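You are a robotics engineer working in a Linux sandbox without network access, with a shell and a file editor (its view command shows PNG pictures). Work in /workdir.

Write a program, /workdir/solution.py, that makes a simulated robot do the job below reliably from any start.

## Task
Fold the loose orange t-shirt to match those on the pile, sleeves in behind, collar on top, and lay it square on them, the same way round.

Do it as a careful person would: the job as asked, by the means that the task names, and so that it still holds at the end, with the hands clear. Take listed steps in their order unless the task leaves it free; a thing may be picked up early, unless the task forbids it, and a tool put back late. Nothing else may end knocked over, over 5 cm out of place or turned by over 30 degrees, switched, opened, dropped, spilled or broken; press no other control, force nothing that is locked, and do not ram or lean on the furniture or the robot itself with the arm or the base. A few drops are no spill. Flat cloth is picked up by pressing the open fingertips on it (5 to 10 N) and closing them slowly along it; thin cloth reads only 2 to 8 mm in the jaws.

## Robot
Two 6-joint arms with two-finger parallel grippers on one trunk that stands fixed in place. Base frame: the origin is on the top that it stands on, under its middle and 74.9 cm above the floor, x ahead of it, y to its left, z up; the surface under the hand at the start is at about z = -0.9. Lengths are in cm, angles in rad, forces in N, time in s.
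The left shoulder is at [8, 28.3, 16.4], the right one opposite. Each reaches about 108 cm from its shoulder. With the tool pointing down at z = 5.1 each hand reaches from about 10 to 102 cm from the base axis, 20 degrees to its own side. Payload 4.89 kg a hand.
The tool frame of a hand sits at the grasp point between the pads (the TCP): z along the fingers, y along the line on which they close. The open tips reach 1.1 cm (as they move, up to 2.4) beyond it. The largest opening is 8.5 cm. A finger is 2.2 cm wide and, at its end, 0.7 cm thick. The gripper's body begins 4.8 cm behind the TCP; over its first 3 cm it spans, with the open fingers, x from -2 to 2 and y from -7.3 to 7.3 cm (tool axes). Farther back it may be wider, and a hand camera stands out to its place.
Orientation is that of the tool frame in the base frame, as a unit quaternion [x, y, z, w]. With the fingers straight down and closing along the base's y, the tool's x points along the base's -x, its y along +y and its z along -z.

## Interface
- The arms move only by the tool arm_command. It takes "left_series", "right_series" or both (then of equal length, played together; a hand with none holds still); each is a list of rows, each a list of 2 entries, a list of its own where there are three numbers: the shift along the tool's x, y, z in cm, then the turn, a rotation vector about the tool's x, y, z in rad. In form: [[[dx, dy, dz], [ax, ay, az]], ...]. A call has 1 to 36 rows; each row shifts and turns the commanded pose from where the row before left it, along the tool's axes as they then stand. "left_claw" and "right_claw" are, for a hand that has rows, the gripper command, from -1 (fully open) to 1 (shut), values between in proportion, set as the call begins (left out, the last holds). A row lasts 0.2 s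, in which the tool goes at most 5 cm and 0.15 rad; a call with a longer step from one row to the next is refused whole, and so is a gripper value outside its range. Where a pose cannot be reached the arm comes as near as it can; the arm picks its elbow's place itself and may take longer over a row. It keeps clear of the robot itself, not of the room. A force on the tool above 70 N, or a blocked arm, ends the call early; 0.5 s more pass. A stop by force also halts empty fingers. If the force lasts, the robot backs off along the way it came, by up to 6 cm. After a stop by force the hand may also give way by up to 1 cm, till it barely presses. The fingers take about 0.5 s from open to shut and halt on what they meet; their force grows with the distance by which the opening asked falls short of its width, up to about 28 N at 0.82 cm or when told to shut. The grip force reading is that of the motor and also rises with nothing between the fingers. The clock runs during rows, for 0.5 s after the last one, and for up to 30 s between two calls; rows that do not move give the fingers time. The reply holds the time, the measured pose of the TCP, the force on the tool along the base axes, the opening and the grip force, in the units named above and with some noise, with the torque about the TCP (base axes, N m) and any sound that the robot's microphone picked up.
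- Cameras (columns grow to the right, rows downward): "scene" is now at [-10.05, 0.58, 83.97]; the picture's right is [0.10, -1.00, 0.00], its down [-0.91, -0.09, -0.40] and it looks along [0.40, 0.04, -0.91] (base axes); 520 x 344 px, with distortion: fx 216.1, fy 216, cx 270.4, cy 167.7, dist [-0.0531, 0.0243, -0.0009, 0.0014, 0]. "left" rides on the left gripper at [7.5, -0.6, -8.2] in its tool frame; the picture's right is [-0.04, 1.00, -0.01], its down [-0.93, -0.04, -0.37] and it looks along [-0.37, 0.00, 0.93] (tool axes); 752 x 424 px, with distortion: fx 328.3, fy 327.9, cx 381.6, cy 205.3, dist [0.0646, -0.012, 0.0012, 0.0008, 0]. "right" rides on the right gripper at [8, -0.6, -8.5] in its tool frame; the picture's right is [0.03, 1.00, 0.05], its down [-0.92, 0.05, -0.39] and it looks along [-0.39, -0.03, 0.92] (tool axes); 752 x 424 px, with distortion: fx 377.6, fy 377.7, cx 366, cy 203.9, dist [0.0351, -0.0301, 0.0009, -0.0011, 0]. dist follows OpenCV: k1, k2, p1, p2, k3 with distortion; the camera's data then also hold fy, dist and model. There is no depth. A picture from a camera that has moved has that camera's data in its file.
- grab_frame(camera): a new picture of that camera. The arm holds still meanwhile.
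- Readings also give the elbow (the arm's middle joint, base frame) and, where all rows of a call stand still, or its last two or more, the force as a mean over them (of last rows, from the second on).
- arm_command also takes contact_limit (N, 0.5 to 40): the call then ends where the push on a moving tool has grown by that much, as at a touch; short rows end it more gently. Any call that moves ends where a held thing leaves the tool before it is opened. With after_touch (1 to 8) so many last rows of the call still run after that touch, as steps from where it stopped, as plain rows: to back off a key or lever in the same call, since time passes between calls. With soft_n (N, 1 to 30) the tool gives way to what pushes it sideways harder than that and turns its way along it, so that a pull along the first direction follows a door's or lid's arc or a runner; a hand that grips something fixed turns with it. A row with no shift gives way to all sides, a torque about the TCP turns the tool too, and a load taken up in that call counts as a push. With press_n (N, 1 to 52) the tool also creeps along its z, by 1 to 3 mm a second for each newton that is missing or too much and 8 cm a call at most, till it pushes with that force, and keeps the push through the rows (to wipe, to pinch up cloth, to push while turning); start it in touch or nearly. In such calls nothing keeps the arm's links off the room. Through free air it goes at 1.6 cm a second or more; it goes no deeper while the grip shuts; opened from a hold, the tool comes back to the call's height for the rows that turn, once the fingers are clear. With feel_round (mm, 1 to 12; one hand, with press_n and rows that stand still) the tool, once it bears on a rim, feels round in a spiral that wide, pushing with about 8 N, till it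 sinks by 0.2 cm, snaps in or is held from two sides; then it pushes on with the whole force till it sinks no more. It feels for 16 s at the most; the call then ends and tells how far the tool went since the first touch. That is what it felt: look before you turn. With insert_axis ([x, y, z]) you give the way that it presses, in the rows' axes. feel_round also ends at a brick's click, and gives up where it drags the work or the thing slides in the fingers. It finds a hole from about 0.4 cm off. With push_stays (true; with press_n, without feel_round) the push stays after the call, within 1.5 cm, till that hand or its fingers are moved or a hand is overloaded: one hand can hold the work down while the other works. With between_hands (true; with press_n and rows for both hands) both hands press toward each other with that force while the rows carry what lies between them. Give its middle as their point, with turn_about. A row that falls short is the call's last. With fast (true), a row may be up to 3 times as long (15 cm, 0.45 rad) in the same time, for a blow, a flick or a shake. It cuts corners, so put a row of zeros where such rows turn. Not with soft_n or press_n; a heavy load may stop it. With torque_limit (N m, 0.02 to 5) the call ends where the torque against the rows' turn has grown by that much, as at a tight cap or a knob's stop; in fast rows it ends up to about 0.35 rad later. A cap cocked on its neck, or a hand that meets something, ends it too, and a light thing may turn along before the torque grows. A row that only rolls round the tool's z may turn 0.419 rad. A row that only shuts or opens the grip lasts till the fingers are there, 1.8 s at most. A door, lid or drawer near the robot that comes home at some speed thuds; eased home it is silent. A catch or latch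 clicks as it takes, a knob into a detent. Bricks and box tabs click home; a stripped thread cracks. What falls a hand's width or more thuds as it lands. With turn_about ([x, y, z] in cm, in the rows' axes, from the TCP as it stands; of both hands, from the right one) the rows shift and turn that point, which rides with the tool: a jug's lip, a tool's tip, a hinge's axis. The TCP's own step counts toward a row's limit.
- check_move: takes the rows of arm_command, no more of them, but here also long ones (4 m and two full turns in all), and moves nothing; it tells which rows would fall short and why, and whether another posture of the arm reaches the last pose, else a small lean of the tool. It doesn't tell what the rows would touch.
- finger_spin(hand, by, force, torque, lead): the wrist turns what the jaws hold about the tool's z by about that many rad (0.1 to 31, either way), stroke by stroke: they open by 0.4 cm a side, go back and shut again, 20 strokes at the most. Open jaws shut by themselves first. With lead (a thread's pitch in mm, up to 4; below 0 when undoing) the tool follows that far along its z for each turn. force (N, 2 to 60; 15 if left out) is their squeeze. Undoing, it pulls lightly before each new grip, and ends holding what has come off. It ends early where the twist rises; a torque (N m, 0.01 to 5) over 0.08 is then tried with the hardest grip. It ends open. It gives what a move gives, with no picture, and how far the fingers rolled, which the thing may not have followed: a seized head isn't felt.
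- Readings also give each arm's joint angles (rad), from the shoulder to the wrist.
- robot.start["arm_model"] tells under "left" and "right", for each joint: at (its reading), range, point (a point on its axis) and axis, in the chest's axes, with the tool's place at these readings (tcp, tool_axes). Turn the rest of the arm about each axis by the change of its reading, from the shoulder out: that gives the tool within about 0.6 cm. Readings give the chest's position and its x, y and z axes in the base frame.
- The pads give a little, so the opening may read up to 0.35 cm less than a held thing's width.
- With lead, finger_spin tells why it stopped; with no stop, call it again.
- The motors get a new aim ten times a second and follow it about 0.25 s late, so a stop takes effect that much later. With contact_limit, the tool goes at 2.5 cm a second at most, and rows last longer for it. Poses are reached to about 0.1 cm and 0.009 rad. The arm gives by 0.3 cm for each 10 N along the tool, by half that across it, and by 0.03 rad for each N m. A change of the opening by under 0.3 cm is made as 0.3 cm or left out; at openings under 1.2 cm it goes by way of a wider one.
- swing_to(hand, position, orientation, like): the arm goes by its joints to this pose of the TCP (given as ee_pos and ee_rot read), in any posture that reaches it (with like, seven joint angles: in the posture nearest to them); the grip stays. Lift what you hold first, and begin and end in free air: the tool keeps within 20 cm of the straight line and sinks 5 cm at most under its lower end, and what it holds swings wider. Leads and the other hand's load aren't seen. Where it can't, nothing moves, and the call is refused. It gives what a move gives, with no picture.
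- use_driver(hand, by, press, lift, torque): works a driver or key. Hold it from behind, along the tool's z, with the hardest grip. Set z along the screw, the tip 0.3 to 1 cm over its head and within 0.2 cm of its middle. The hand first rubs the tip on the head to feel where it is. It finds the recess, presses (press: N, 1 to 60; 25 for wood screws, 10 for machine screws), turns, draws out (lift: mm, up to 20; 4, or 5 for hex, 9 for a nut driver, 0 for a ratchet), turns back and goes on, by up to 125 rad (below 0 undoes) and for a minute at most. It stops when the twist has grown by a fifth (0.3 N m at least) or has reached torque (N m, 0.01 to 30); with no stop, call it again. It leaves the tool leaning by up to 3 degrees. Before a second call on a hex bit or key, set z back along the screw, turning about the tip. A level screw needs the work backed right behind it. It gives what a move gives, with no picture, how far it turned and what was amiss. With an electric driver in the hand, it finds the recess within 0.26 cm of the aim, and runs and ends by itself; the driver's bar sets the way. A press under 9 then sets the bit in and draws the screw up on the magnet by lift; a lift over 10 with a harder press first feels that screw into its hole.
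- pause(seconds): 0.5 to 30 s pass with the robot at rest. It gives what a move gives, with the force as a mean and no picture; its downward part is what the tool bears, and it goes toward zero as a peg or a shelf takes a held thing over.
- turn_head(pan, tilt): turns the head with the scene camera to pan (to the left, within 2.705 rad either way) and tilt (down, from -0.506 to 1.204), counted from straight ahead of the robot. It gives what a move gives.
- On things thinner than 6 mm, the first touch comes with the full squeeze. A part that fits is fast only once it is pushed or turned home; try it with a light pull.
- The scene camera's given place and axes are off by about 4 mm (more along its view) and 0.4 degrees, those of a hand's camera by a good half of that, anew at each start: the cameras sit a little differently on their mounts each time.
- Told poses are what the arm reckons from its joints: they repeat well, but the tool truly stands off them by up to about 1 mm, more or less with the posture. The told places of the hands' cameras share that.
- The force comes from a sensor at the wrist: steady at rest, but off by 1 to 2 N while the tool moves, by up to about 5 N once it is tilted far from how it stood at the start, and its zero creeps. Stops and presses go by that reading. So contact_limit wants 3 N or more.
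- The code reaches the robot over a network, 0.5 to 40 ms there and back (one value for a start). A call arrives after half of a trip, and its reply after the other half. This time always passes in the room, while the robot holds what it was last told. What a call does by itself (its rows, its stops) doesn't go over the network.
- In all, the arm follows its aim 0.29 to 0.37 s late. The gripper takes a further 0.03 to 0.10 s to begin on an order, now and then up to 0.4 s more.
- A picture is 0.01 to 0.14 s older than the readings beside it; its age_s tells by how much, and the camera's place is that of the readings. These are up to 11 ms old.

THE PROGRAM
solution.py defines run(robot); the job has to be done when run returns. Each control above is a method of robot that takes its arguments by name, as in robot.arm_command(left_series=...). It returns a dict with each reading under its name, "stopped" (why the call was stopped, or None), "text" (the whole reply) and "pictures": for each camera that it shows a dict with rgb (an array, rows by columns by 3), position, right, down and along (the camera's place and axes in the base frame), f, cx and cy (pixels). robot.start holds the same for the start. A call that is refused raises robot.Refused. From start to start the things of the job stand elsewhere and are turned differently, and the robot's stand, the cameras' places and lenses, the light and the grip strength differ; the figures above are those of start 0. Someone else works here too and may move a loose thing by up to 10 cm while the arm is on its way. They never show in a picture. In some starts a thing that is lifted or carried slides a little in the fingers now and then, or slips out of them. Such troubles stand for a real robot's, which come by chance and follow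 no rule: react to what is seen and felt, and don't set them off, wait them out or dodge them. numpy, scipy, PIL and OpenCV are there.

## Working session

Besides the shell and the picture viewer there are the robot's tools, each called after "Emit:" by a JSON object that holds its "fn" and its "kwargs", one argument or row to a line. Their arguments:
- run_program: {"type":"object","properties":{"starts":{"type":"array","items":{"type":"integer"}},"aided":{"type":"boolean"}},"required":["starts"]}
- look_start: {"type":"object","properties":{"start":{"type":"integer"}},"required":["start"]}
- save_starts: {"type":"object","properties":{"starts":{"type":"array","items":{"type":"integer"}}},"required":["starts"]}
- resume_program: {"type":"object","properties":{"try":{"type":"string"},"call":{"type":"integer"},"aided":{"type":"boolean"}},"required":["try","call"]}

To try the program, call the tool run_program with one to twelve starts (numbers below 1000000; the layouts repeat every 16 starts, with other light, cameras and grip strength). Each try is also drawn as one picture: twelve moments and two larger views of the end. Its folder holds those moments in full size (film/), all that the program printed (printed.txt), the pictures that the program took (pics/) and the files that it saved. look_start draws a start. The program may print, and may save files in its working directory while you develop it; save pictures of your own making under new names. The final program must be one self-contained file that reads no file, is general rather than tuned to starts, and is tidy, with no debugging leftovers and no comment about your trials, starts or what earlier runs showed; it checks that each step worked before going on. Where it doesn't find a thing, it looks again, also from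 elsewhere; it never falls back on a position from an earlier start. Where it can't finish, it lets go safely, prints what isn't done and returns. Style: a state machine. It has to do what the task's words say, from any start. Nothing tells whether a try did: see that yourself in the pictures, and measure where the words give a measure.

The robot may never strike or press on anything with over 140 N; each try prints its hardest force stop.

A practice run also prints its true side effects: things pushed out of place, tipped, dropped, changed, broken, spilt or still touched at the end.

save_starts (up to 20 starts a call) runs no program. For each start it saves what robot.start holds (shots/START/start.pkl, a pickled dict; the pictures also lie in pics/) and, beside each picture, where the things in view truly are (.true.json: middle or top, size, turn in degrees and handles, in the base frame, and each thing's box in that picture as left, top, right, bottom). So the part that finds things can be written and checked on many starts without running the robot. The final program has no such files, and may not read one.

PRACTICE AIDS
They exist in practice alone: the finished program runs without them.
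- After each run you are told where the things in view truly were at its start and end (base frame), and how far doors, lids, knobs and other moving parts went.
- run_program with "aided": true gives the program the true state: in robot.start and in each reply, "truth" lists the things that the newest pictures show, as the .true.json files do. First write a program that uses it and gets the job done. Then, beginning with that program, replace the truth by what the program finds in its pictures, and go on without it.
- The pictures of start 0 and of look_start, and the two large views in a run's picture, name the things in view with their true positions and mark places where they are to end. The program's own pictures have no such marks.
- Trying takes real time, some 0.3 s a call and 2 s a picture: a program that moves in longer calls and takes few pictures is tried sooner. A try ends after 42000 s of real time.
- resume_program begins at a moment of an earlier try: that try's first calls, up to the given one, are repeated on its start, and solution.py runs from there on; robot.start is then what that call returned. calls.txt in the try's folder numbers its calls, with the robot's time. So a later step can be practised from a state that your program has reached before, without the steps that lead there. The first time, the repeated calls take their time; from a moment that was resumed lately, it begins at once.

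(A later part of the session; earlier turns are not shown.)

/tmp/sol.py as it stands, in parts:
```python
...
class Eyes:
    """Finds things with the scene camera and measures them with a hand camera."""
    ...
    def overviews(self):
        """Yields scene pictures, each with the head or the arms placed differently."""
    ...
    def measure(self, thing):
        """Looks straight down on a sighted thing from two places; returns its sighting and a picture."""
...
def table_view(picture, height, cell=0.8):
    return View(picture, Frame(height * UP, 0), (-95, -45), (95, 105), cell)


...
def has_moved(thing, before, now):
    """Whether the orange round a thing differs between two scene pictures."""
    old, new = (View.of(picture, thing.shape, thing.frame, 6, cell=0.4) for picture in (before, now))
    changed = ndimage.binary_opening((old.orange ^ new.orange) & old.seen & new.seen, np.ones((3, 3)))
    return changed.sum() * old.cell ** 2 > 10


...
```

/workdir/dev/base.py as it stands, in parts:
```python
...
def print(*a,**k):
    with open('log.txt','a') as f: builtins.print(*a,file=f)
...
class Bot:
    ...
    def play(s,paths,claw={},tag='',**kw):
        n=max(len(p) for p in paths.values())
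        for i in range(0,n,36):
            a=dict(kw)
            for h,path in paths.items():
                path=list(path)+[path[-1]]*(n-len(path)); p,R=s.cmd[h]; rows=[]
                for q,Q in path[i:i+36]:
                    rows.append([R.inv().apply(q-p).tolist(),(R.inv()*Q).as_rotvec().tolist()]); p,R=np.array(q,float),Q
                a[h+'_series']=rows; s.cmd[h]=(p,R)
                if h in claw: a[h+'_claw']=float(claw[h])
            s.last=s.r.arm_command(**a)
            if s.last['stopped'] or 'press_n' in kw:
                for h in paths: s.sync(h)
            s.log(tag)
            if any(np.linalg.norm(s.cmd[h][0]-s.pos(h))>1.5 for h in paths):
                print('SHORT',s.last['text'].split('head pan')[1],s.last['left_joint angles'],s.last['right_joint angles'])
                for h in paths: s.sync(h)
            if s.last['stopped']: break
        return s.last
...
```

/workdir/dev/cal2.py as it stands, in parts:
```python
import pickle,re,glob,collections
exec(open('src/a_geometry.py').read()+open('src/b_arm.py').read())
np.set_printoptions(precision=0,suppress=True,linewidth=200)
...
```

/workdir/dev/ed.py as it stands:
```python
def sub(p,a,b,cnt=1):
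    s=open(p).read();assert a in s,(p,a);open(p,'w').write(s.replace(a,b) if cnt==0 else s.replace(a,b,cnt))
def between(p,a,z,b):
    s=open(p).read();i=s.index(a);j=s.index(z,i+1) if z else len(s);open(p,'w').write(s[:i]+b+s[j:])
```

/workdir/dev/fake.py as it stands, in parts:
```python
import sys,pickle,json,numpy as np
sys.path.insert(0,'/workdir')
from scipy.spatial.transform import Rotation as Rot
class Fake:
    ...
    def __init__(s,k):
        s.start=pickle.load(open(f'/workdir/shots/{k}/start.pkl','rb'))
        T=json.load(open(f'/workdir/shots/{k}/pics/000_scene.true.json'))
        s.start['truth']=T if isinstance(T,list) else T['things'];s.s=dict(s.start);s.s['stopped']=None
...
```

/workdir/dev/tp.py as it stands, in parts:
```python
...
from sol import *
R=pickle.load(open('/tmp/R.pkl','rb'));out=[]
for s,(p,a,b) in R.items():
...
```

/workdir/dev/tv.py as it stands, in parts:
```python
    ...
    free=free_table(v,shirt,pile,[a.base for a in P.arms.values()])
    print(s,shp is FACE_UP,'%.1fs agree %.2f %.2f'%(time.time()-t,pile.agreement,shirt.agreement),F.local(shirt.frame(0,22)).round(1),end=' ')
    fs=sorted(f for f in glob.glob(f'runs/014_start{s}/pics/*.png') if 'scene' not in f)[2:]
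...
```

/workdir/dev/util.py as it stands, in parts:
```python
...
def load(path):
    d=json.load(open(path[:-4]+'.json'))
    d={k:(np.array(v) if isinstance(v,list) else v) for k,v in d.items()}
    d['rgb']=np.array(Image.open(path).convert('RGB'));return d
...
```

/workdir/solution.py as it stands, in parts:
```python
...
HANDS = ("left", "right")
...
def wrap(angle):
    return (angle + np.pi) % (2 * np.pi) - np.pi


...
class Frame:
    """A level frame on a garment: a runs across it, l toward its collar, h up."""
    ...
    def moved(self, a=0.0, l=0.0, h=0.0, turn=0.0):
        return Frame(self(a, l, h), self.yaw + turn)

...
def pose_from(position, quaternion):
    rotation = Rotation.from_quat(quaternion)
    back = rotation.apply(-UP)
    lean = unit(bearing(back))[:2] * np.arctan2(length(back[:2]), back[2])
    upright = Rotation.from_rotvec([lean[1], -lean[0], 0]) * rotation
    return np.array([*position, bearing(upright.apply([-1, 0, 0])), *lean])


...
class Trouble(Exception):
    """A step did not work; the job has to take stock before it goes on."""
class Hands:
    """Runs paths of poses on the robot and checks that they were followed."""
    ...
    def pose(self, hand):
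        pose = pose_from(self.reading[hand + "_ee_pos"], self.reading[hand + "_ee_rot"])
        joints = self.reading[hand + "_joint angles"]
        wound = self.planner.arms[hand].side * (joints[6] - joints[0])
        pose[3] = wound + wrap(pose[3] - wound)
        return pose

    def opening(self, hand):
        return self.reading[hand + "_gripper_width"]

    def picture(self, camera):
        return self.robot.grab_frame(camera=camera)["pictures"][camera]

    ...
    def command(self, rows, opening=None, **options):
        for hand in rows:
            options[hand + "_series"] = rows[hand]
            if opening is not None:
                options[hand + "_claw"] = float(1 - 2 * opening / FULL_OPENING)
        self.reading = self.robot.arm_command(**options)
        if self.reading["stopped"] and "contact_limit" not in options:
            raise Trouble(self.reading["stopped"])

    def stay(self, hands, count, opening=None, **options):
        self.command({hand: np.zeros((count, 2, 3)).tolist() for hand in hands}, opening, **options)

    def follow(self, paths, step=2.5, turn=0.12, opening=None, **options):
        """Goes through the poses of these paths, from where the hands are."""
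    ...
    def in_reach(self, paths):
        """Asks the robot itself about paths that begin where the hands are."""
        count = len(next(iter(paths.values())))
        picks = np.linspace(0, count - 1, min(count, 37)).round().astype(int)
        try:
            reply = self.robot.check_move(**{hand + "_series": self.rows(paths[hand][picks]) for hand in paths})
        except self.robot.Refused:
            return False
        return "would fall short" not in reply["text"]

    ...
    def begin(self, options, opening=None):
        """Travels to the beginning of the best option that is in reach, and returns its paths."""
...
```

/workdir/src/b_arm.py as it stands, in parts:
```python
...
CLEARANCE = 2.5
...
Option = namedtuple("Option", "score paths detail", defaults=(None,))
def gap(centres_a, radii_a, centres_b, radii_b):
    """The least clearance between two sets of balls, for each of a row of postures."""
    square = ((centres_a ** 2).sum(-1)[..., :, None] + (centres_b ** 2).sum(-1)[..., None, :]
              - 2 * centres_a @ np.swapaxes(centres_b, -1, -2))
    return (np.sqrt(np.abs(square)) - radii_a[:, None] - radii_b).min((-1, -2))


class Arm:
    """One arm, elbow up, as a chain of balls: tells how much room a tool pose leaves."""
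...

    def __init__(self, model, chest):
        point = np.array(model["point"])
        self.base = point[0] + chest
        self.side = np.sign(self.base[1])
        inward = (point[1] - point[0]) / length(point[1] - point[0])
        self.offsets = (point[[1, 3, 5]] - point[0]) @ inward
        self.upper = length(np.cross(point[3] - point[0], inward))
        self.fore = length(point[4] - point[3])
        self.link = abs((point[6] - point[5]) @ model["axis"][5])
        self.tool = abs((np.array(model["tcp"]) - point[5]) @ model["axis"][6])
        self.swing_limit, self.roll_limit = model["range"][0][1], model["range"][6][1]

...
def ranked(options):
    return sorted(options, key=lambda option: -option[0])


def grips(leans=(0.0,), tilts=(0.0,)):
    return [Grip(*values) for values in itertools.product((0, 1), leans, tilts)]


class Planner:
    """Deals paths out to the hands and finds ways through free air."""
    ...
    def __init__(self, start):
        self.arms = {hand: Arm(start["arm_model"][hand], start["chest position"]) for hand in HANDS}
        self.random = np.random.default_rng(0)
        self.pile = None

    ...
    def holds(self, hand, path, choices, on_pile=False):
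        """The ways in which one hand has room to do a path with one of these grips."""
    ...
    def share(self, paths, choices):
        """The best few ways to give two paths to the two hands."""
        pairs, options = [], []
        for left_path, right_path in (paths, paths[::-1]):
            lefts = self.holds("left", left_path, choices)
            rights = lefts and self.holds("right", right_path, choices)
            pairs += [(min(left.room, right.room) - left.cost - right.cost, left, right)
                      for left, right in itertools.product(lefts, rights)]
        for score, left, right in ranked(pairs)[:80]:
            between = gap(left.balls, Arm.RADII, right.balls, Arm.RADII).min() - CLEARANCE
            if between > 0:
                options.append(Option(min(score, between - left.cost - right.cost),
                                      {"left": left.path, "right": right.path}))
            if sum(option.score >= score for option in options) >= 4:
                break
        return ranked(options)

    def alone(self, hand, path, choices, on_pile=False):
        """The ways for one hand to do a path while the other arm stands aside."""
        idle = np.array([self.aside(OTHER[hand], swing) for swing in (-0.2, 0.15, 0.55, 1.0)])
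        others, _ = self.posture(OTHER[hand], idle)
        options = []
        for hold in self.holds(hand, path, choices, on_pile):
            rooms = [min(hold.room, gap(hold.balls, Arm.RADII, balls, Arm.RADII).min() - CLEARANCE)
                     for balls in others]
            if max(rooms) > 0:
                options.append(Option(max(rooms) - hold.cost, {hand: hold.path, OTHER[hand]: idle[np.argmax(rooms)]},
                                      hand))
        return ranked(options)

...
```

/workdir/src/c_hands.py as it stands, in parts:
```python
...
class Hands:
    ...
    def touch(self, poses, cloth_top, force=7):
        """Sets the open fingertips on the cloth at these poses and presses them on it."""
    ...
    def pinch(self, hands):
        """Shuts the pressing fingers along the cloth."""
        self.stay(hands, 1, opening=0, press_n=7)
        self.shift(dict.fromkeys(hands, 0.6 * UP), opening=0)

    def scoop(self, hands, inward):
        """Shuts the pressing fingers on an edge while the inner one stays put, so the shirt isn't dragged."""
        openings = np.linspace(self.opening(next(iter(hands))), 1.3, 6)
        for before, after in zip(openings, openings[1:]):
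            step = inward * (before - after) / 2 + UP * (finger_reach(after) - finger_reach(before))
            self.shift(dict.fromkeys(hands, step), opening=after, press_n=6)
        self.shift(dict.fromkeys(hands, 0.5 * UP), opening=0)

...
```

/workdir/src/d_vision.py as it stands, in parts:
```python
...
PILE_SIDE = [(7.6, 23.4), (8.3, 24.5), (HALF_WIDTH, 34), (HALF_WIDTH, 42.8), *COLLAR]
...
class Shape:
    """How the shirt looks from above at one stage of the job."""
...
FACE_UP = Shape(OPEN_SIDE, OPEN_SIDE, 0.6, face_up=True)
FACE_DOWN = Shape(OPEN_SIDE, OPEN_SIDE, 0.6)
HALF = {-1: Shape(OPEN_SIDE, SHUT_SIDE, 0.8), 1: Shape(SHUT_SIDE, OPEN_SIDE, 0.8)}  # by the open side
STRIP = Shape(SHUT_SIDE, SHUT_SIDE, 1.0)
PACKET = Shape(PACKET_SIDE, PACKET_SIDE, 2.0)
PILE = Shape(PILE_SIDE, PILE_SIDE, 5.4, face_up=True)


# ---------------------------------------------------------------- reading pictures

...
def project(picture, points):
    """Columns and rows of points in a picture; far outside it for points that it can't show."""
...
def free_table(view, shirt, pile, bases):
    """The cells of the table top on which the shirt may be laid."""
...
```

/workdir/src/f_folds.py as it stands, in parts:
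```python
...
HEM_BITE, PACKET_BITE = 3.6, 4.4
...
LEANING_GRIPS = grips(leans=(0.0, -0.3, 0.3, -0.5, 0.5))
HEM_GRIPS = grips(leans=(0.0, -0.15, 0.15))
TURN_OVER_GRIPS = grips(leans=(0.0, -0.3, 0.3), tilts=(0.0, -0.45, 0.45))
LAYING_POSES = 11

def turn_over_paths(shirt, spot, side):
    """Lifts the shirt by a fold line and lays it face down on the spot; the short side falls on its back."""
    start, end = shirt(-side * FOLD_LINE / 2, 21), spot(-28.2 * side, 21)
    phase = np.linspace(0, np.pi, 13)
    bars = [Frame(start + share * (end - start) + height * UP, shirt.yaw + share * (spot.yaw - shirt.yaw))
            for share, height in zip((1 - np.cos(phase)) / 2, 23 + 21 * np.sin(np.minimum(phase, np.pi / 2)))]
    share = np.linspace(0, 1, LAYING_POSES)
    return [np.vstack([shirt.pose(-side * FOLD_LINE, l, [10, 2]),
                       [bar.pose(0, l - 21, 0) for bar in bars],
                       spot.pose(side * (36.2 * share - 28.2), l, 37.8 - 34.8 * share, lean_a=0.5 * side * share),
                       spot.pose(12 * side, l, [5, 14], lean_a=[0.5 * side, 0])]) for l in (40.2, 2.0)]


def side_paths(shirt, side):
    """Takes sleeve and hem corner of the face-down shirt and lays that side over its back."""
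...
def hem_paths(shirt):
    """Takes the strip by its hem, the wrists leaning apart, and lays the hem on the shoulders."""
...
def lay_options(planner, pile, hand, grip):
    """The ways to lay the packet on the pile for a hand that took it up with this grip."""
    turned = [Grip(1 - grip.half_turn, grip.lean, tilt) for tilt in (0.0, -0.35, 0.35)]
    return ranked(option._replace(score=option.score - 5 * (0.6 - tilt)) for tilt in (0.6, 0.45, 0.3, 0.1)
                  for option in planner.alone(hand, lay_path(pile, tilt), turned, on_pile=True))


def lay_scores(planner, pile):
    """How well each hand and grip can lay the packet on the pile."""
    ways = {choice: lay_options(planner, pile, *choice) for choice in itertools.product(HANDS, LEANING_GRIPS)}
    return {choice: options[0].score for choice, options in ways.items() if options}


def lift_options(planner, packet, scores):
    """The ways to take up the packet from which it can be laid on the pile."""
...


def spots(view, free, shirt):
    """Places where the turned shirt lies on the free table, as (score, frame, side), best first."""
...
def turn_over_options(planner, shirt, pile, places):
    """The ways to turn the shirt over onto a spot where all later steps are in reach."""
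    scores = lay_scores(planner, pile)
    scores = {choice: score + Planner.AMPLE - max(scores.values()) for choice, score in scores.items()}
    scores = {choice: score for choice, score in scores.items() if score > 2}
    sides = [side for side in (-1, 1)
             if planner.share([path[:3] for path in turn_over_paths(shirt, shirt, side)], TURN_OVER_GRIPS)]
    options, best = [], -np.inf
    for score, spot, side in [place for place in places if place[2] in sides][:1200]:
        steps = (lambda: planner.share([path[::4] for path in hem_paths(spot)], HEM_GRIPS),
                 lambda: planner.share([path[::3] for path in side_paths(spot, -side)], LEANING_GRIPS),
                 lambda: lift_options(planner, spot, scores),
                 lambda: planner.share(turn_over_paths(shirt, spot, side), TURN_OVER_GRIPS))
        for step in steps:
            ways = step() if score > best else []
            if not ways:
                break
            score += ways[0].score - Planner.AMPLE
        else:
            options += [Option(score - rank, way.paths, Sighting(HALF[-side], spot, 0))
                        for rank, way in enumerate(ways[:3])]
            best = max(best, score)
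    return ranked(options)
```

View /tmp/m.png

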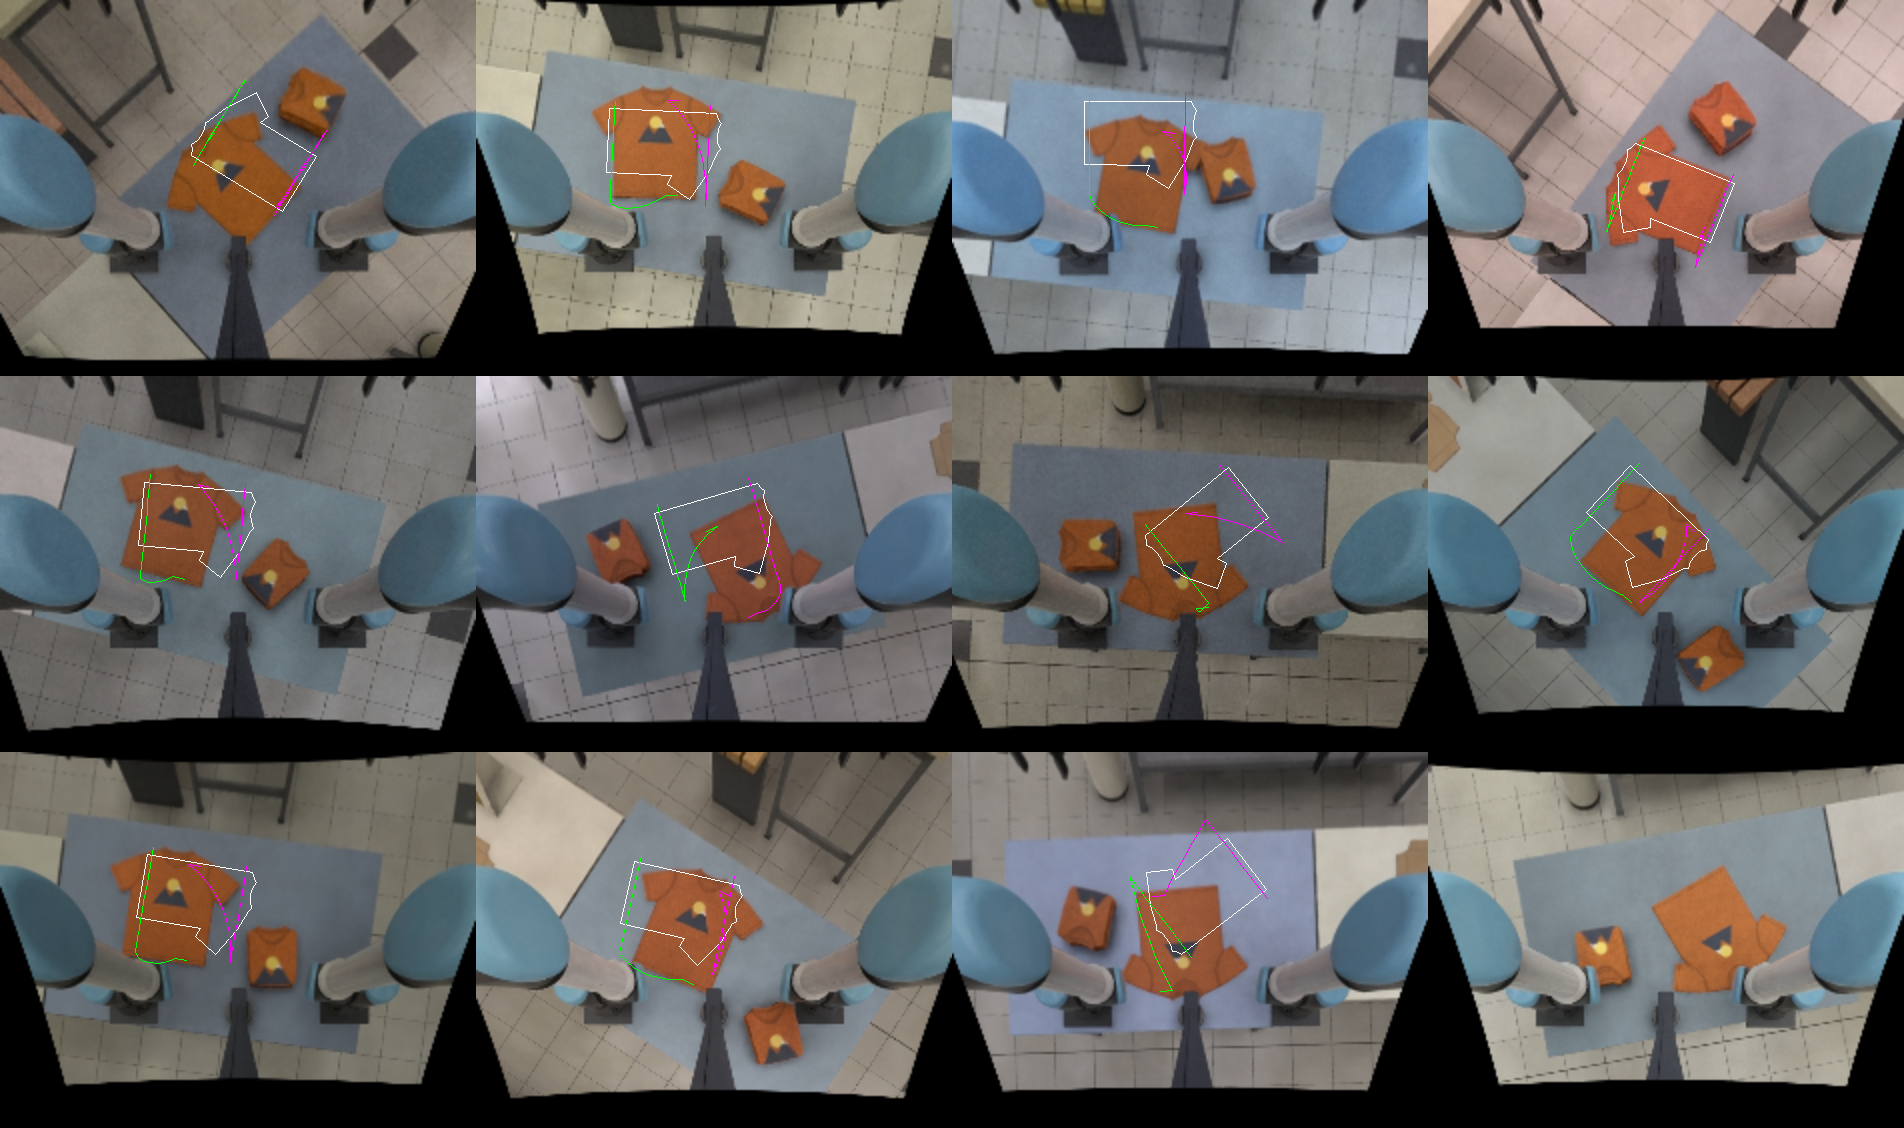

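```bash
cd /workdir && python - <<'E'
import sys;sys.path.insert(0,'dev')
from ed import *
between('src/b_arm.py','        pairs, options = [], []','    def alone','''        options = []
        for left_path, right_path in (paths, paths[::-1]):
            lefts = self.holds("left", left_path, choices)
            rights = lefts and self.holds("right", right_path, choices)
            pairs = ranked((min(left.room, right.room) - left.cost - right.cost, left, right)
                           for left, right in itertools.product(lefts, rights))
            for score, left, right in pairs[:80]:
                if sum(option.score >= score for option in options) >= 4:
                    break
                between = gap(left.balls, Arm.RADII, right.balls, Arm.RADII).min() - CLEARANCE
                if between > 0:
                    options.append(Option(min(score, between - left.cost - right.cost),
                                          {"left": left.path, "right": right.path}))
        return ranked(options)

''')
f='src/f_folds.py'
sub(f,'TURN_OVER_GRIPS = grips(leans=(0.0, -0.3, 0.3), tilts','TURN_OVER_GRIPS = grips(leans=(0.0, -0.3, 0.3, -0.5, 0.5), tilts')
sub(f,'[path[::4] for path in hem_paths(spot)]','[path[[1, 7, 13, 19, 23, 24]] for path in hem_paths(spot)]')
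sub(f,'[path[::3] for path in side_paths(spot, -side)]','[path[[1, 9, 18, 19]] for path in side_paths(spot, -side)]')
E
cat > src/g_job.py <<'E'


# ---------------------------------------------------------------- the job

class Job:
    """The state machine: each state is a method that does one step and returns the next state."""

    MAX_TROUBLES = 8
    MAX_STATES = 40

    def __init__(self, robot):
        self.robot, self.planner = robot, Planner(robot.start)
        self.hands = Hands(robot, self.planner)
        self.eyes = Eyes(self.hands)
        self.table = 0.0
        self.shirt = self.pile = self.overview = None
        self.left_to_do = "fold the shirt and lay it on the pile"

    def run(self):
        state, troubles = self.survey, 0
        for _ in range(self.MAX_STATES):
            try:
                state = state()
            except (Trouble, self.robot.Refused) as trouble:
                print(f"{state.__name__}: {trouble}")
                troubles += 1
                state = self.let_go if troubles <= self.MAX_TROUBLES else None
            if state is None:
                break
        if self.left_to_do:
            print(f"Not done: {self.left_to_do}.")

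    # States

    def survey(self):
        """Finds pile and shirt, and chooses the step that the shirt's shape calls for."""
        pile = None
        for self.overview in self.eyes.overviews():
            if not pile or pile.agreement < 0.6:
                pile = find(self.overview, [PILE], self.table, self.pile)
            if pile.agreement >= 0.6:
                shirt = find(self.overview, STAGES, self.table, self.shirt, pile)
                if shirt.agreement >= 0.6:
                    break
        else:
            raise Trouble("the pile and a flat or folded shirt are not both to be seen")
        self.pile = self.planner.pile = pile
        self.shirt, _ = self.eyes.measure(shirt)
        if self.shirt.shape is FACE_UP:
            self.table = self.shirt.frame.origin[2]
        self.shirt.frame.origin[2] = self.table
        steps = {FACE_UP: self.turn_over, STRIP: self.fold_hem, PACKET: self.stack}
        return steps.get(self.shirt.shape, self.fold_side)

    def turn_over(self):
        view = table_view(self.overview, self.table)
        free = free_table(view, self.shirt, self.pile, [arm.base for arm in self.planner.arms.values()])
        options = turn_over_options(self.planner, self.shirt.frame, self.pile.frame,
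                                    spots(view, free, self.shirt.frame))
        _, paths, result = self.reach_for(options, opening=6)
        self.hands.pinch(HANDS)
        self.hands.follow(part(paths, 2, -LAYING_POSES - 1), step=3)
        self.hands.stay(HANDS, 4)
        self.shirt = result
        self.hands.follow(part(paths, -LAYING_POSES - 1, -2), step=2.6)
        self.release(paths, opening=2.5)
        return self.survey

    def fold_side(self):
        options = [option for side in self.shirt.shape.open_sides
                   for option in self.planner.share(side_paths(self.shirt.frame, side), LEANING_GRIPS)]
        paths = self.reach_for(options, opening=4).paths
        self.hands.pinch(HANDS)
        self.hands.follow(part(paths, 2, -2), step=2.8)
        self.release(paths, opening=2.5)
        return self.survey

    def fold_hem(self):
        options = self.planner.share(hem_paths(self.shirt.frame), HEM_GRIPS)
        paths = self.reach_for(options, opening=HEM_BITE + 1.7).paths
        self.hands.scoop(HANDS, self.shirt.frame.along)
        self.hands.follow(part(paths, 2, -2), step=2.8)
        self.release(paths, opening=3)
        return self.survey

    def stack(self):
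        self.pile = self.planner.pile = self.eyes.measure(self.pile)[0]
        options = lift_options(self.planner, self.shirt.frame, lay_scores(self.planner, self.pile.frame))
        _, paths, (hand, grip) = self.reach_for(options, opening=PACKET_BITE + 1.7)
        self.hands.scoop([hand], self.shirt.frame.along)
        self.hands.follow({hand: paths[hand][2:]}, step=2.1)
        path = self.hands.begin(lay_options(self.planner, self.pile.frame, hand, grip), laden=hand).paths[hand]
        self.hands.stay([hand], 3)
        if has_moved(self.pile, self.overview, self.eyes.picture("scene", laden=hand)):
            print("pile moved")
        self.hands.follow({hand: path[1:-3]}, step=2.1)
        self.hands.follow({hand: path[-3]}, opening=3.5)
        self.hands.follow({hand: path[-2:]}, step=1.4)
        return self.smooth

    def smooth(self):
        top = self.pile._replace(frame=self.pile.frame.moved(h=2.2))
        top, _ = self.eyes.measure(top)
        pats = self.pile.frame.pose(0, [25.7, 30.7, 36.7, 40.7], PILE.thickness + 6.5)
        _, paths, hand = self.hands.begin([option for hand in HANDS
                                           for option in self.planner.alone(hand, pats, LEANING_GRIPS, True)], 8.4)
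        for pose in paths[hand]:
            self.hands.follow({hand: pose})
            self.hands.touch({hand: pose}, self.pile.frame.origin[2] + PILE.thickness + 1.8, force=6)
            self.hands.follow({hand: pose})
        return self.inspect

    def inspect(self):
        top = self.pile._replace(frame=self.pile.frame.moved(h=2.2))
        top, _ = self.eyes.measure(top)
        next(self.eyes.overviews())
        self.left_to_do = None

    def let_go(self):
        return None

    # Steps that the states share

    def reach_for(self, options, opening):
        """Sets the fingers on the shirt for the best option in reach, and makes sure that it still lies there."""
        option = self.hands.begin(options, opening)
        self.hands.touch({hand: path[1] for hand, path in option.paths.items() if path.ndim == 2},
                         self.table + self.shirt.shape.thickness / 2)
        if has_moved(self.shirt, self.overview, self.eyes.picture("scene")):
            print("the shirt has been moved")
        return option

    def release(self, paths, opening):
        self.hands.stay(paths, 1, opening)
        self.hands.follow(part(paths, -2, None), step=1.7)


def part(paths, first, last):
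    return {hand: path[first:last] for hand, path in paths.items()}


def run(robot):
    Job(robot).run()
E
python - <<'E'
import sys;sys.path.insert(0,'/workdir/dev')
from ed import *
sub('/workdir/src/d_vision.py','PILE = Shape(PILE_SIDE, PILE_SIDE, 5.4, face_up=True)','PILE = Shape(PILE_SIDE, PILE_SIDE, 5.4, face_up=True)\nSTAGES = [FACE_UP, FACE_DOWN, HALF[-1], HALF[1], STRIP, PACKET]')
E
cat > dev/logger.py <<'E'


# ---- development logging
import time as _time, pickle as _pickle, traceback as _tb
_T0=_time.time();_REC=[]
def _log(*a):
    with open('log.txt','a') as f: print('[%4.0f]'%(_time.time()-_T0),*a,file=f)
def _rec(**k): _REC.append(k);_pickle.dump(_REC,open('rec.pkl','wb'))
def _name(s): return [k for k,v in {**globals(),'HALF-':HALF[-1],'HALF+':HALF[1]}.items() if v is s][0]
class _Proxy:
    def __init__(s,r): s.r=r;s.start=r.start;s.Refused=r.Refused;s.n=0
    def __getattr__(s,name):
        def call(**k):
            s.n+=1;r=getattr(s.r,name)(**k)
            if name=='arm_command':
                _log(s.n,'t=%.0f'%r['t'],{a:(len(b) if 'series' in a else round(b,2)) for a,b in k.items()},(r['stopped'] or '')[:70],*['| %s %s F%s w%s'%(h[0],r[h+'_ee_pos'],r[h+'_force'],r[h+'_gripper_width']) for h in HANDS if h+'_series' in k], r['text'].split('head pan')[1].split('\n',1)[-1][:200].replace('\n',' '))
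            if name=='check_move' and 'would fall short' in r['text']: _log(s.n,'CHECK',r['text'][:400].replace('\n',' '))
            if name=='grab_frame':
                _log(s.n,'pic',k['camera']);_rec(kind='pic',n=s.n,cam=k['camera'],truth=r.get('truth'))
            return r
        return call
def _wrap(cls,name,after):
    f=getattr(cls,name)
    @functools.wraps(f)
    def g(s,*a,**k):
        if after is None: _log('STATE',name)
        r=f(s,*a,**k)
        if after: after(s,r,*a)
        return r
    setattr(cls,name,g)
def _seen(tag,t):
    _log(tag,_name(t.shape),t.frame(*t.shape.middle).round(1),round(np.degrees(t.frame.yaw)),'agree %.2f'%t.agreement)
    _rec(kind=tag,shape=_name(t.shape),o=t.frame.origin.copy(),yaw=t.frame.yaw,agree=t.agreement)
for _n in [n for n in vars(Job) if callable(getattr(Job,n)) and n not in('__init__','run')]: _wrap(Job,_n,None)
_wrap(Eyes,'measure',lambda s,r,*a:_seen('MEASURE',r[0]))
_wrap(Hands,'begin',lambda s,r,*a:_log('BEGIN %.1f'%r.score,{h:np.atleast_2d(p)[[0,-1],3:].round(1).tolist() for h,p in r.paths.items() if p.ndim==2}))
for _n in ('pinch','scoop'): _wrap(Hands,_n,lambda s,r,hs,*a:_log('GRIP',[(s.opening(h),round(float(s.pose(h)[2]),2)) for h in hs]))
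_find=find
def find(*a,**k):
    r=_find(*a,**k);_seen('FIND',r);return r
def run(robot):
    try: Job(_Proxy(robot)).run()
    except Exception: _log('CRASH',_tb.format_exc());print('crash')
E
cat src/*.py dev/logger.py > solution.py; python dev/tp.py | cut -c1-150
cat > dev/fake2.py <<'E'
"""kinematic fake robot that renders the ideal shapes"""
import sys,pickle,json,os,numpy as np,cv2
sys.path.insert(0,'/workdir');sys.path.insert(0,'/workdir/dev')
os.makedirs('/tmp/fake',exist_ok=True);os.chdir('/tmp/fake');os.system('rm -f log.txt')
import solution as S
from scipy.spatial.transform import Rotation as Rot
class Fake:
    class Refused(Exception): pass
    def __init__(s,k):
        s.start=pickle.load(open(f'/workdir/shots/{k}/start.pkl','rb'));s.s=dict(s.start,stopped=None,text='head pan\n')
        s.scene,a,b=pickle.load(open('/tmp/R.pkl','rb'))[k];s.shape,s.F,s.Q=S.FACE_UP,S.Frame(*a),S.Frame(*b);s.P=S.Planner(s.start)
        s.w={h:0. for h in S.HANDS}
    def check_move(s,**k): return dict(text='ok')
    def turn_head(s,**k): return dict(s.s)
    def arm_command(s,**k):
        for h in S.HANDS:
            if h+'_series' not in k: continue
            assert 0<len(k[h+'_series'])<=36
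            p=np.array(s.s[h+'_ee_pos']);R=Rot.from_quat(s.s[h+'_ee_rot'])
            for d,a in k[h+'_series']:
                assert np.linalg.norm(d)<=5.001 and np.linalg.norm(a)<=.15,(d,a)
                p=p+R.apply(d);R=R*Rot.from_rotvec(a);s.w[h]+=S.wrap(S.pose_from(p,R.as_quat())[3]-s.w[h])
            s.s[h+'_ee_pos']=p.round(2).tolist();s.s[h+'_ee_rot']=R.as_quat().tolist();s.s[h+'_joint angles']=[0]*6+[s.w[h]*s.P.arms[h].side]
            if h+'_claw' in k: assert -1<=k[h+'_claw']<=1;s.s[h+'_gripper_width']=max(.9,(1-k[h+'_claw'])*4.25)
            n=len(k[h+'_series'])
        s.s['t']+=n*.2+.5
        return dict(s.s)
    def grab_frame(s,camera):
        p=dict(s.scene if camera=='scene' else s.start['pictures'][camera])
        if camera!='scene':
            R=Rot.from_quat(s.s[camera+'_ee_rot'])*Rot.from_quat(s.start[camera+'_ee_rot']).inv()
            p['position']=s.s[camera+'_ee_pos']+R.apply(np.subtract(p['position'],s.start[camera+'_ee_pos']))
            for k in('right','down','along'): p[k]=R.apply(p[k])
        im=np.zeros_like(p['rgb']);im[:]=(110,130,150)
        for sh,F in ((S.PILE,s.Q),(s.shape,s.F)):
            if sh is s.shape is S.PILE and F is s.Q: continue
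            for poly,c in [(sh.outline,(180,90,40))]+[(S.PRINT,(60,60,80))]*sh.face_up:
                cv2.fillPoly(im,[np.int32(np.stack(S.project(p,F(*poly.T,sh.thickness)),1)*16)],c,cv2.LINE_AA,4)
        p['rgb']=im;return dict(s.s,pictures={camera:p})
r=Fake(int(sys.argv[1]))
def after(name,f):
    g=getattr(S.Job,name)
    def h(s):
        x=g(s);f(s);return x
    h.__name__=name;setattr(S.Job,name,h)
def put(sh,F): r.shape,r.F=sh,F
after('turn_over',lambda j:put(j.shirt.shape,j.shirt.frame));after('fold_side',lambda j:put(S.STRIP,r.F));after('fold_hem',lambda j:put(S.PACKET,r.F));after('stack',lambda j:put(S.PILE,r.Q.moved(h=2.2)))
S.run(r);print('t',r.s['t'])
E
python dev/fake2.py 0; grep -v "_series" /tmp/fake/log.txt | grep -v " pic " | cut -c1-170
```

```text
0 380 4.2s right (0, 0.0, 0.0) 4.0 tilt 0.6 score -3.6 side 1 [-0.9, 3.0, -0.3, 4.0]
1 802 4.8s right (1, 0.0, 0.0) -0.4 tilt 0.1 score 0.3 side -1 [3.1, 4.0, 1.0, -0.4]
3 383 1.2s left (0, 0.0, 0.0) 4.0 tilt 0.6 score -3.1 side -1 [2.6, 3.7, 0.6, 4.0]
4 85 1.0s left (0, 0.0, 0.0) 3.5 tilt 0.6 score -3.7 side 1 [1.1, 3.4, 0.2, 3.2]
6 838 5.9s left (0, 0.0, 0.0) 1.5 tilt 0.3 score -0.2 side -1 [2.4, 4.0, 2.1, 1.5]
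7 1544 5.3s left (0, 0.0, 0.0) 4.0 tilt 0.6 score -0.3 side -1 [2.3, 4.0, 1.8, 4.0]
10 1528 7.9s left (0, 0.0, 0.0) 4.0 tilt 0.6 score 1.3 side 1 [2.1, 4.0, 2.7, 4.0]
11 1284 5.8s right (1, -0.3, 0.0) 0.2 tilt 0.32 score 1.1 side -1 [3.4, 4.0, 3.7, 0.2]
12 826 4.7s right (1, 0.0, 0.0) 3.2 tilt 0.45 score -0.4 side -1 [2.2, 4.0, 0.9, 3.2]
13 1465 11.4s right (1, 0.0, 0.0) 4.0 tilt 0.6 score -0.6 side -1 [1.8, 4.0, 1.3, 4.0]
14 1433 10.0s left (0, 0.0, 0.0) 3.6 tilt 0.6 score 0.3 side 1 [1.1, 2.5, 3.7, 3.6]
15 1364 11.0s left (0, 0.0, 0.0) 4.0 tilt 0.6 score -4.9 side -1 [-0.6, 4.0, 0.5, 4.0]
t 166.60000000000005
[   0] STATE survey
[   0] FIND PILE [ 60.8 -27.2   0. ] 65 agree 1.00
[   1] FIND FACE_UP [32.9  2.6  0. ] 47 agree 1.00
[   1] BEGIN -9.9 {'left': [[0.8, 0.1, 0.1], [0.8, 0.1, 0.1]]}
[   3] MEASURE FACE_UP [32.8  2.5  1.2] 47 agree 1.00
[   3] STATE turn_over
[  13] STATE reach_for
[  13] BEGIN -3.7 {'left': [[0.8, 0.0, 0.0], [0.2, 0.0, 0.0]], 'right': [[0.8, 0.4, 0.3], [0.2, 0.5, -0.1]]}
[  13] GRIP [(0.9, 4.15), (0.9, 4.47)]
[  13] STATE release
[  13] STATE survey
[  13] FIND PILE [ 59.7 -26.8   1.2] 65 agree 1.00
[  14] FIND HALF- [42.5  8.5  1.2] 12 agree 1.00
[  14] BEGIN -6.8 {'left': [[-1.4, 0.0, -0.2], [-1.4, 0.0, -0.2]]}
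[  15] MEASURE HALF- [42.2  8.6  2.8] 13 agree 1.00
[  15] STATE fold_side
[  15] STATE reach_for
[  15] BEGIN 3.7 {'left': [[0.2, 0.0, 0.0], [0.2, 0.0, 0.0]], 'right': [[0.2, 0.0, 0.0], [0.2, 0.0, 0.0]]}
[  15] GRIP [(0.9, 4.61), (0.9, 4.61)]
[  15] STATE release
[  15] STATE survey
[  15] FIND PILE [ 59.7 -26.8   1.2] 65 agree 1.00
[  15] FIND STRIP [44.2  0.1  1.2] 12 agree 1.00
[  15] BEGIN -2.4 {'left': [[-1.4, 0.0, -0.2], [-1.4, 0.0, -0.2]]}
[  15] MEASURE STRIP [45.2  0.4  2.6] 12 agree 0.85
[  15] STATE fold_hem
[  15] STATE reach_for
[  15] BEGIN 3.7 {'left': [[-1.4, -0.1, 0.4], [-1.4, -0.1, 0.4]], 'right': [[1.8, 0.1, -0.3], [1.8, 0.1, -0.3]]}
[  15] GRIP [(0.9, 5.16), (0.9, 5.12)]
[  15] STATE release
[  15] STATE survey
[  16] FIND PILE [ 59.7 -26.8   1.2] 65 agree 1.00
[  16] FIND PACKET [55.2  2.6  1.2] 12 agree 1.00
[  16] BEGIN -2.4 {'left': [[-1.4, 0.0, -0.2], [-1.4, 0.0, -0.2]]}
[  16] MEASURE PACKET [55.3  2.6  1.8] 13 agree 1.00
[  16] STATE stack
[  16] BEGIN -3.1 {'right': [[-0.4, 0.2, -0.1], [-0.4, 0.2, -0.1]]}
[  16] MEASURE PILE [ 60.8 -27.4   0.2] 65 agree 1.00
[  17] STATE reach_for
[  17] BEGIN 4.0 {'right': [[1.8, -0.1, -0.0], [1.8, 0.0, 0.0]]}
[  17] GRIP [(0.9, 5.44)]
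[  17] BEGIN 4.0 {'right': [[-0.4, 0.0, 0.0], [-0.4, 0.0, 0.0]]}
[  17] STATE smooth
[  17] BEGIN -3.1 {'right': [[-0.4, 0.2, -0.1], [-0.4, 0.2, -0.1]]}
[  17] MEASURE PILE [ 60.8 -27.4   2.6] 65 agree 1.00
[  17] BEGIN 4.0 {'right': [[1.1, 0.0, 0.0], [1.1, 0.0, 0.0]]}
[  17] STATE inspect
[  17] BEGIN -3.1 {'right': [[-0.4, 0.2, -0.1], [-0.4, 0.2, -0.1]]}
[  17] MEASURE PILE [ 60.8 -27.4   2.6] 65 agree 1.00
```

Emit:
{"fn": "run_program", "kwargs": {
  "starts": [0,1,2,3,4,6,7,8,10,11,13,15],
  "aided": true
}}

```text
start 0: the program ran to its end; ended at 91 s after 54 calls; force stops 0; side effects: none; picture: runs/015_start0/film.png
truly, at the start (base frame, cm): orange t-shirt middle [33.4, 2.9, -0.7], its own corners (two of the hem, then the upper outer ends) [[5.4, -2.5, -0.8], [29.6, -25.3, -0.7], [59.4, -6.2, -0.8], [22.8, 28.5, -0.6]], the middle of its top edge [47.3, 17.7, -0.8], 100% lying open; folded orange t-shirt middle [60.5, -28.2, 4.0]; folded orange t-shirt middle [60.0, -27.8, 2.0]; folded orange t-shirt middle [60.3, -28.6, 0.0]
truly, at the end (base frame, cm): orange t-shirt middle [39.8, -7.1, -0.2], its own corners (two of the hem, then the upper outer ends) [[24.6, -24.3, 0.0], [21.9, -21.0, 1.4], [49.9, -2.0, 1.9], [43.3, 5.7, 0.0]], the middle of its top edge [54.1, 6.9, -0.8], 51% lying open; folded orange t-shirt middle [60.5, -28.2, 4.0]; folded orange t-shirt middle [60.0, -27.8, 2.0]; folded orange t-shirt middle [60.3, -28.6, 0.0]
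fold_hem: no way to reach the work
Not done: fold the shirt and lay it on the pile.

start 1: the program ran to its end; ended at 214 s after 143 calls; force stops 0; side effects: none; picture: runs/015_start1/film.png
truly, at the start (base frame, cm): orange t-shirt middle [48.2, 23.0, -0.3], its own corners (two of the hem, then the upper outer ends) [[25.5, 40.2, -0.3], [24.7, 6.9, -0.3], [59.1, -2.5, -0.2], [60.3, 47.9, -0.2]], the middle of its top edge [68.5, 22.5, -0.3], 100% lying open; folded orange t-shirt middle [25.8, -14.4, 4.4]; folded orange t-shirt middle [25.3, -14.0, 2.4]; folded orange t-shirt middle [25.6, -14.8, 0.5]
truly, at the end (base frame, cm): orange t-shirt middle [25.9, -12.7, 6.9], its own corners (two of the hem, then the upper outer ends) [[21.0, -4.5, 6.1], [33.5, -9.6, 5.4], [23.1, -4.9, 7.6], [29.9, -9.7, 5.9]], the middle of its top edge [30.3, -6.1, 5.5], 29% lying open

start 2: the program ran to its end; ended at 249 s after 144 calls; force stops 0; side effects: none; picture: runs/015_start2/film.png
truly, at the start (base frame, cm): orange t-shirt middle [40.6, 1.3, -0.2], its own corners (two of the hem, then the upper outer ends) [[13.2, 9.2, -0.2], [24.4, -22.1, -0.2], [59.9, -18.6, -0.1], [42.9, 28.9, -0.2]], the middle of its top edge [59.7, 8.1, -0.2], 100% lying open; folded orange t-shirt middle [47.1, -46.5, 4.5]; folded orange t-shirt middle [47.6, -46.3, 2.5]; folded orange t-shirt middle [46.8, -46.2, 0.5]
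truly, at the end (base frame, cm): orange t-shirt middle [46.8, -46.9, 6.7], its own corners (two of the hem, then the upper outer ends) [[55.4, -51.2, 6.0], [50.9, -52.7, 5.6], [55.4, -46.9, 7.7], [45.1, -51.0, 6.4]], the middle of its top edge [53.6, -55.8, 6.1], 25% lying open; folded orange t-shirt middle [47.1, -46.5, 4.3]; folded orange t-shirt middle [47.6, -46.3, 2.4]; folded orange t-shirt middle [46.8, -46.2, 0.5]

start 3: the program ran to its end; ended at 77 s after 42 calls; force stops 0; side effects: returned tee is still touched; picture: runs/015_start3/film.png
truly, at the start (base frame, cm): orange t-shirt middle [37.5, 17.7, -0.2], its own corners (two of the hem, then the upper outer ends) [[17.9, 38.2, -0.5], [11.8, 5.7, -0.5], [44.5, -8.3, 3.5], [53.3, 40.2, -0.2]], the middle of its top edge [57.2, 13.9, -0.5], 100% lying open; folded orange t-shirt middle [35.7, -14.9, 4.3]; folded orange t-shirt middle [35.6, -14.3, 2.3]; folded orange t-shirt middle [35.3, -15.0, 0.3]
truly, at the end (base frame, cm): orange t-shirt middle [52.4, 18.9, 0.0], its own corners (two of the hem, then the upper outer ends) [[40.3, 41.1, 0.7], [55.9, 41.4, 0.1], [46.4, 6.3, 0.0], [37.5, 8.7, -0.6]], the middle of its top edge [55.6, -0.3, 0.6], 66% lying open; folded orange t-shirt middle [36.7, 10.8, 0.7]; folded orange t-shirt middle [35.7, -14.3, 2.3]; folded orange t-shirt middle [35.3, -15.0, 0.3]
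fold_side: stopped in row 2 (right hand): the held thing left the tool; the commanded pose is now the measured one
Not done: fold the shirt and lay it on the pile.

start 4: the program ran to its end; ended at 229 s after 144 calls; force stops 0; side effects: none; picture: runs/015_start4/film.png
truly, at the start (base frame, cm): orange t-shirt middle [27.1, 2.4, 0.0], its own corners (two of the hem, then the upper outer ends) [[3.1, -13.0, -0.1], [34.1, -25.3, 0.0], [54.8, 3.8, 0.0], [7.9, 22.3, 0.0]], the middle of its top edge [34.6, 21.3, -0.1], 100% lying open; folded orange t-shirt middle [55.9, -21.1, 4.7]; folded orange t-shirt middle [55.6, -20.6, 2.7]; folded orange t-shirt middle [55.5, -21.4, 0.7]
truly, at the end (base frame, cm): orange t-shirt middle [53.8, -21.1, 7.1], its own corners (two of the hem, then the upper outer ends) [[59.6, -12.5, 6.0], [61.8, -16.2, 5.9], [51.8, -17.2, 6.3], [60.0, -22.1, 8.7]], the middle of its top edge [63.9, -16.4, 8.0], 22% lying open; folded orange t-shirt middle [55.8, -21.1, 4.5]; folded orange t-shirt middle [55.6, -20.6, 2.6]; folded orange t-shirt middle [55.5, -21.4, 0.7]

start 6: the program ran to its end; ended at 239 s after 143 calls; force stops 0; side effects: none; picture: runs/015_start6/film.png
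truly, at the start (base frame, cm): orange t-shirt middle [46.4, 24.9, 0.2], its own corners (two of the hem, then the upper outer ends) [[28.5, 47.2, 0.2], [19.6, 15.1, 0.2], [50.7, -2.4, 0.3], [64.1, 46.2, 0.2]], the middle of its top edge [65.9, 19.6, 0.2], 100% lying open; folded orange t-shirt middle [23.9, -14.6, 4.9]; folded orange t-shirt middle [24.4, -14.3, 2.9]; folded orange t-shirt middle [23.6, -14.3, 1.0]
truly, at the end (base frame, cm): orange t-shirt middle [23.2, -14.0, 7.3], its own corners (two of the hem, then the upper outer ends) [[30.7, -17.1, 6.0], [26.0, -23.8, 6.3], [30.5, -13.6, 8.2], [22.5, -19.4, 6.7]], the middle of its top edge [32.1, -21.7, 7.0], 26% lying open

start 7: the program ran to its end; ended at 220 s after 143 calls; force stops 0; side effects: none; picture: runs/015_start7/film.png
truly, at the start (base frame, cm): orange t-shirt middle [27.7, -14.9, 0.1], its own corners (two of the hem, then the upper outer ends) [[55.8, -19.7, 0.0], [41.3, 10.2, 0.1], [6.4, 2.8, 0.2], [28.5, -42.5, 0.1]], the middle of its top edge [9.5, -23.7, 0.0], 100% lying open
truly, at the end (base frame, cm): orange t-shirt middle [32.5, 36.5, 6.9], its own corners (two of the hem, then the upper outer ends) [[24.1, 30.2, 6.4], [24.2, 33.3, 6.3], [31.3, 29.3, 7.9], [30.3, 39.3, 6.4]], the middle of its top edge [22.8, 32.1, 6.5], 24% lying open; folded orange t-shirt middle [31.3, 37.3, 4.6]; folded orange t-shirt middle [31.4, 36.7, 2.7]; folded orange t-shirt middle [31.7, 37.5, 0.8]

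start 8: the program ran to its end; ended at 228 s after 143 calls; force stops 0; side effects: none; picture: runs/015_start8/film.png
truly, at the start (base frame, cm): orange t-shirt middle [39.0, -2.4, -0.8], its own corners (two of the hem, then the upper outer ends) [[12.3, 7.8, -0.8], [20.8, -24.4, -0.8], [56.4, -23.9, -0.7], [43.6, 24.9, -0.7]], the middle of its top edge [58.6, 2.7, -0.8], 100% lying open; folded orange t-shirt middle [46.6, -40.2, 4.0]; folded orange t-shirt middle [47.0, -39.7, 1.9]; folded orange t-shirt middle [46.2, -40.0, 0.0]
truly, at the end (base frame, cm): orange t-shirt middle [49.3, -40.6, 6.4], its own corners (two of the hem, then the upper outer ends) [[51.2, -37.3, 5.0], [50.6, -49.1, 5.0], [57.0, -38.4, 6.3], [50.9, -43.4, 5.1]], the middle of its top edge [56.6, -38.1, 5.5], 27% lying open; folded orange t-shirt middle [46.7, -40.2, 3.8]; folded orange t-shirt middle [47.0, -39.7, 1.9]; folded orange t-shirt middle [46.2, -40.0, 0.0]

start 10: the program ran to its end; ended at 233 s after 143 calls; force stops 0; side effects: none; picture: runs/015_start10/film.png
truly, at the start (base frame, cm): orange t-shirt middle [28.7, 3.1, -0.4], its own corners (two of the hem, then the upper outer ends) [[53.7, -10.8, -0.5], [49.8, 22.3, -0.4], [14.5, 26.8, -0.4], [20.3, -23.3, -0.3]], the middle of its top edge [8.6, 0.8, -0.5], 100% lying open; folded orange t-shirt middle [34.8, 38.0, 4.3]; folded orange t-shirt middle [34.2, 38.1, 2.3]; folded orange t-shirt middle [34.8, 37.5, 0.4]
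truly, at the end (base frame, cm): orange t-shirt middle [34.0, 36.8, 6.5], its own corners (two of the hem, then the upper outer ends) [[28.4, 44.9, 5.2], [35.0, 46.4, 5.6], [30.2, 38.2, 6.5], [40.4, 39.7, 7.1]], the middle of its top edge [33.3, 47.4, 5.5], 25% lying open; folded orange t-shirt middle [34.7, 37.9, 4.2]; folded orange t-shirt middle [34.2, 38.0, 2.3]; folded orange t-shirt middle [34.8, 37.5, 0.3]

start 11: the program ran to its end; ended at 247 s after 144 calls; force stops 0; side effects: none; picture: runs/015_start11/film.png
truly, at the start (base frame, cm): orange t-shirt middle [36.7, 6.1, -0.6], its own corners (two of the hem, then the upper outer ends) [[30.6, 34.0, -0.6], [8.4, 9.2, -0.6], [28.4, -20.3, -0.5], [62.1, 17.2, -0.5]], the middle of its top edge [51.8, -7.4, -0.6], 100% lying open
truly, at the end (base frame, cm): orange t-shirt middle [-8.5, -17.0, 6.1], its own corners (two of the hem, then the upper outer ends) [[-1.0, -23.3, 5.6], [-3.3, -24.4, 5.6], [-1.3, -18.0, 7.0], [-12.2, -20.8, 5.8]], the middle of its top edge [-2.5, -27.0, 6.1], 25% lying open

start 13: the program ran to its end; ended at 246 s after 143 calls; force stops 0; side effects: none; picture: runs/015_start13/film.png
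truly, at the start (base frame, cm): orange t-shirt middle [35.2, 8.3, 0.1], its own corners (two of the hem, then the upper outer ends) [[20.3, 32.6, 0.0], [7.4, 1.9, 0.1], [36.1, -19.4, 0.1], [55.5, 27.2, 0.1]], the middle of its top edge [53.9, 0.5, 0.0], 100% lying open
truly, at the end (base frame, cm): orange t-shirt middle [-10.0, -23.2, 7.1], its own corners (two of the hem, then the upper outer ends) [[-2.3, -18.9, 6.0], [-1.6, -23.5, 6.0], [-7.7, -16.8, 8.0], [-7.1, -28.3, 6.7]], the middle of its top edge [-0.2, -21.1, 6.2], 23% lying open

start 15: the program ran to its end; ended at 230 s after 143 calls; force stops 0; side effects: none; picture: runs/015_start15/film.png
truly, at the start (base frame, cm): orange t-shirt middle [31.8, -20.3, 0.0], its own corners (two of the hem, then the upper outer ends) [[60.1, -23.0, 0.0], [43.3, 5.7, 0.0], [9.9, -4.1, -0.1], [34.5, -47.9, 0.1]], the middle of its top edge [14.2, -30.4, 0.0], 100% lying open; folded orange t-shirt middle [21.5, 24.1, 4.8]; folded orange t-shirt middle [21.5, 23.5, 2.7]
truly, at the end (base frame, cm): orange t-shirt middle [22.5, 24.7, 6.9], its own corners (two of the hem, then the upper outer ends) [[14.2, 20.4, 6.1], [15.6, 26.1, 6.0], [18.3, 18.8, 7.4], [20.0, 29.9, 7.3]], the middle of its top edge [13.3, 24.0, 5.9], 24% lying open
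```

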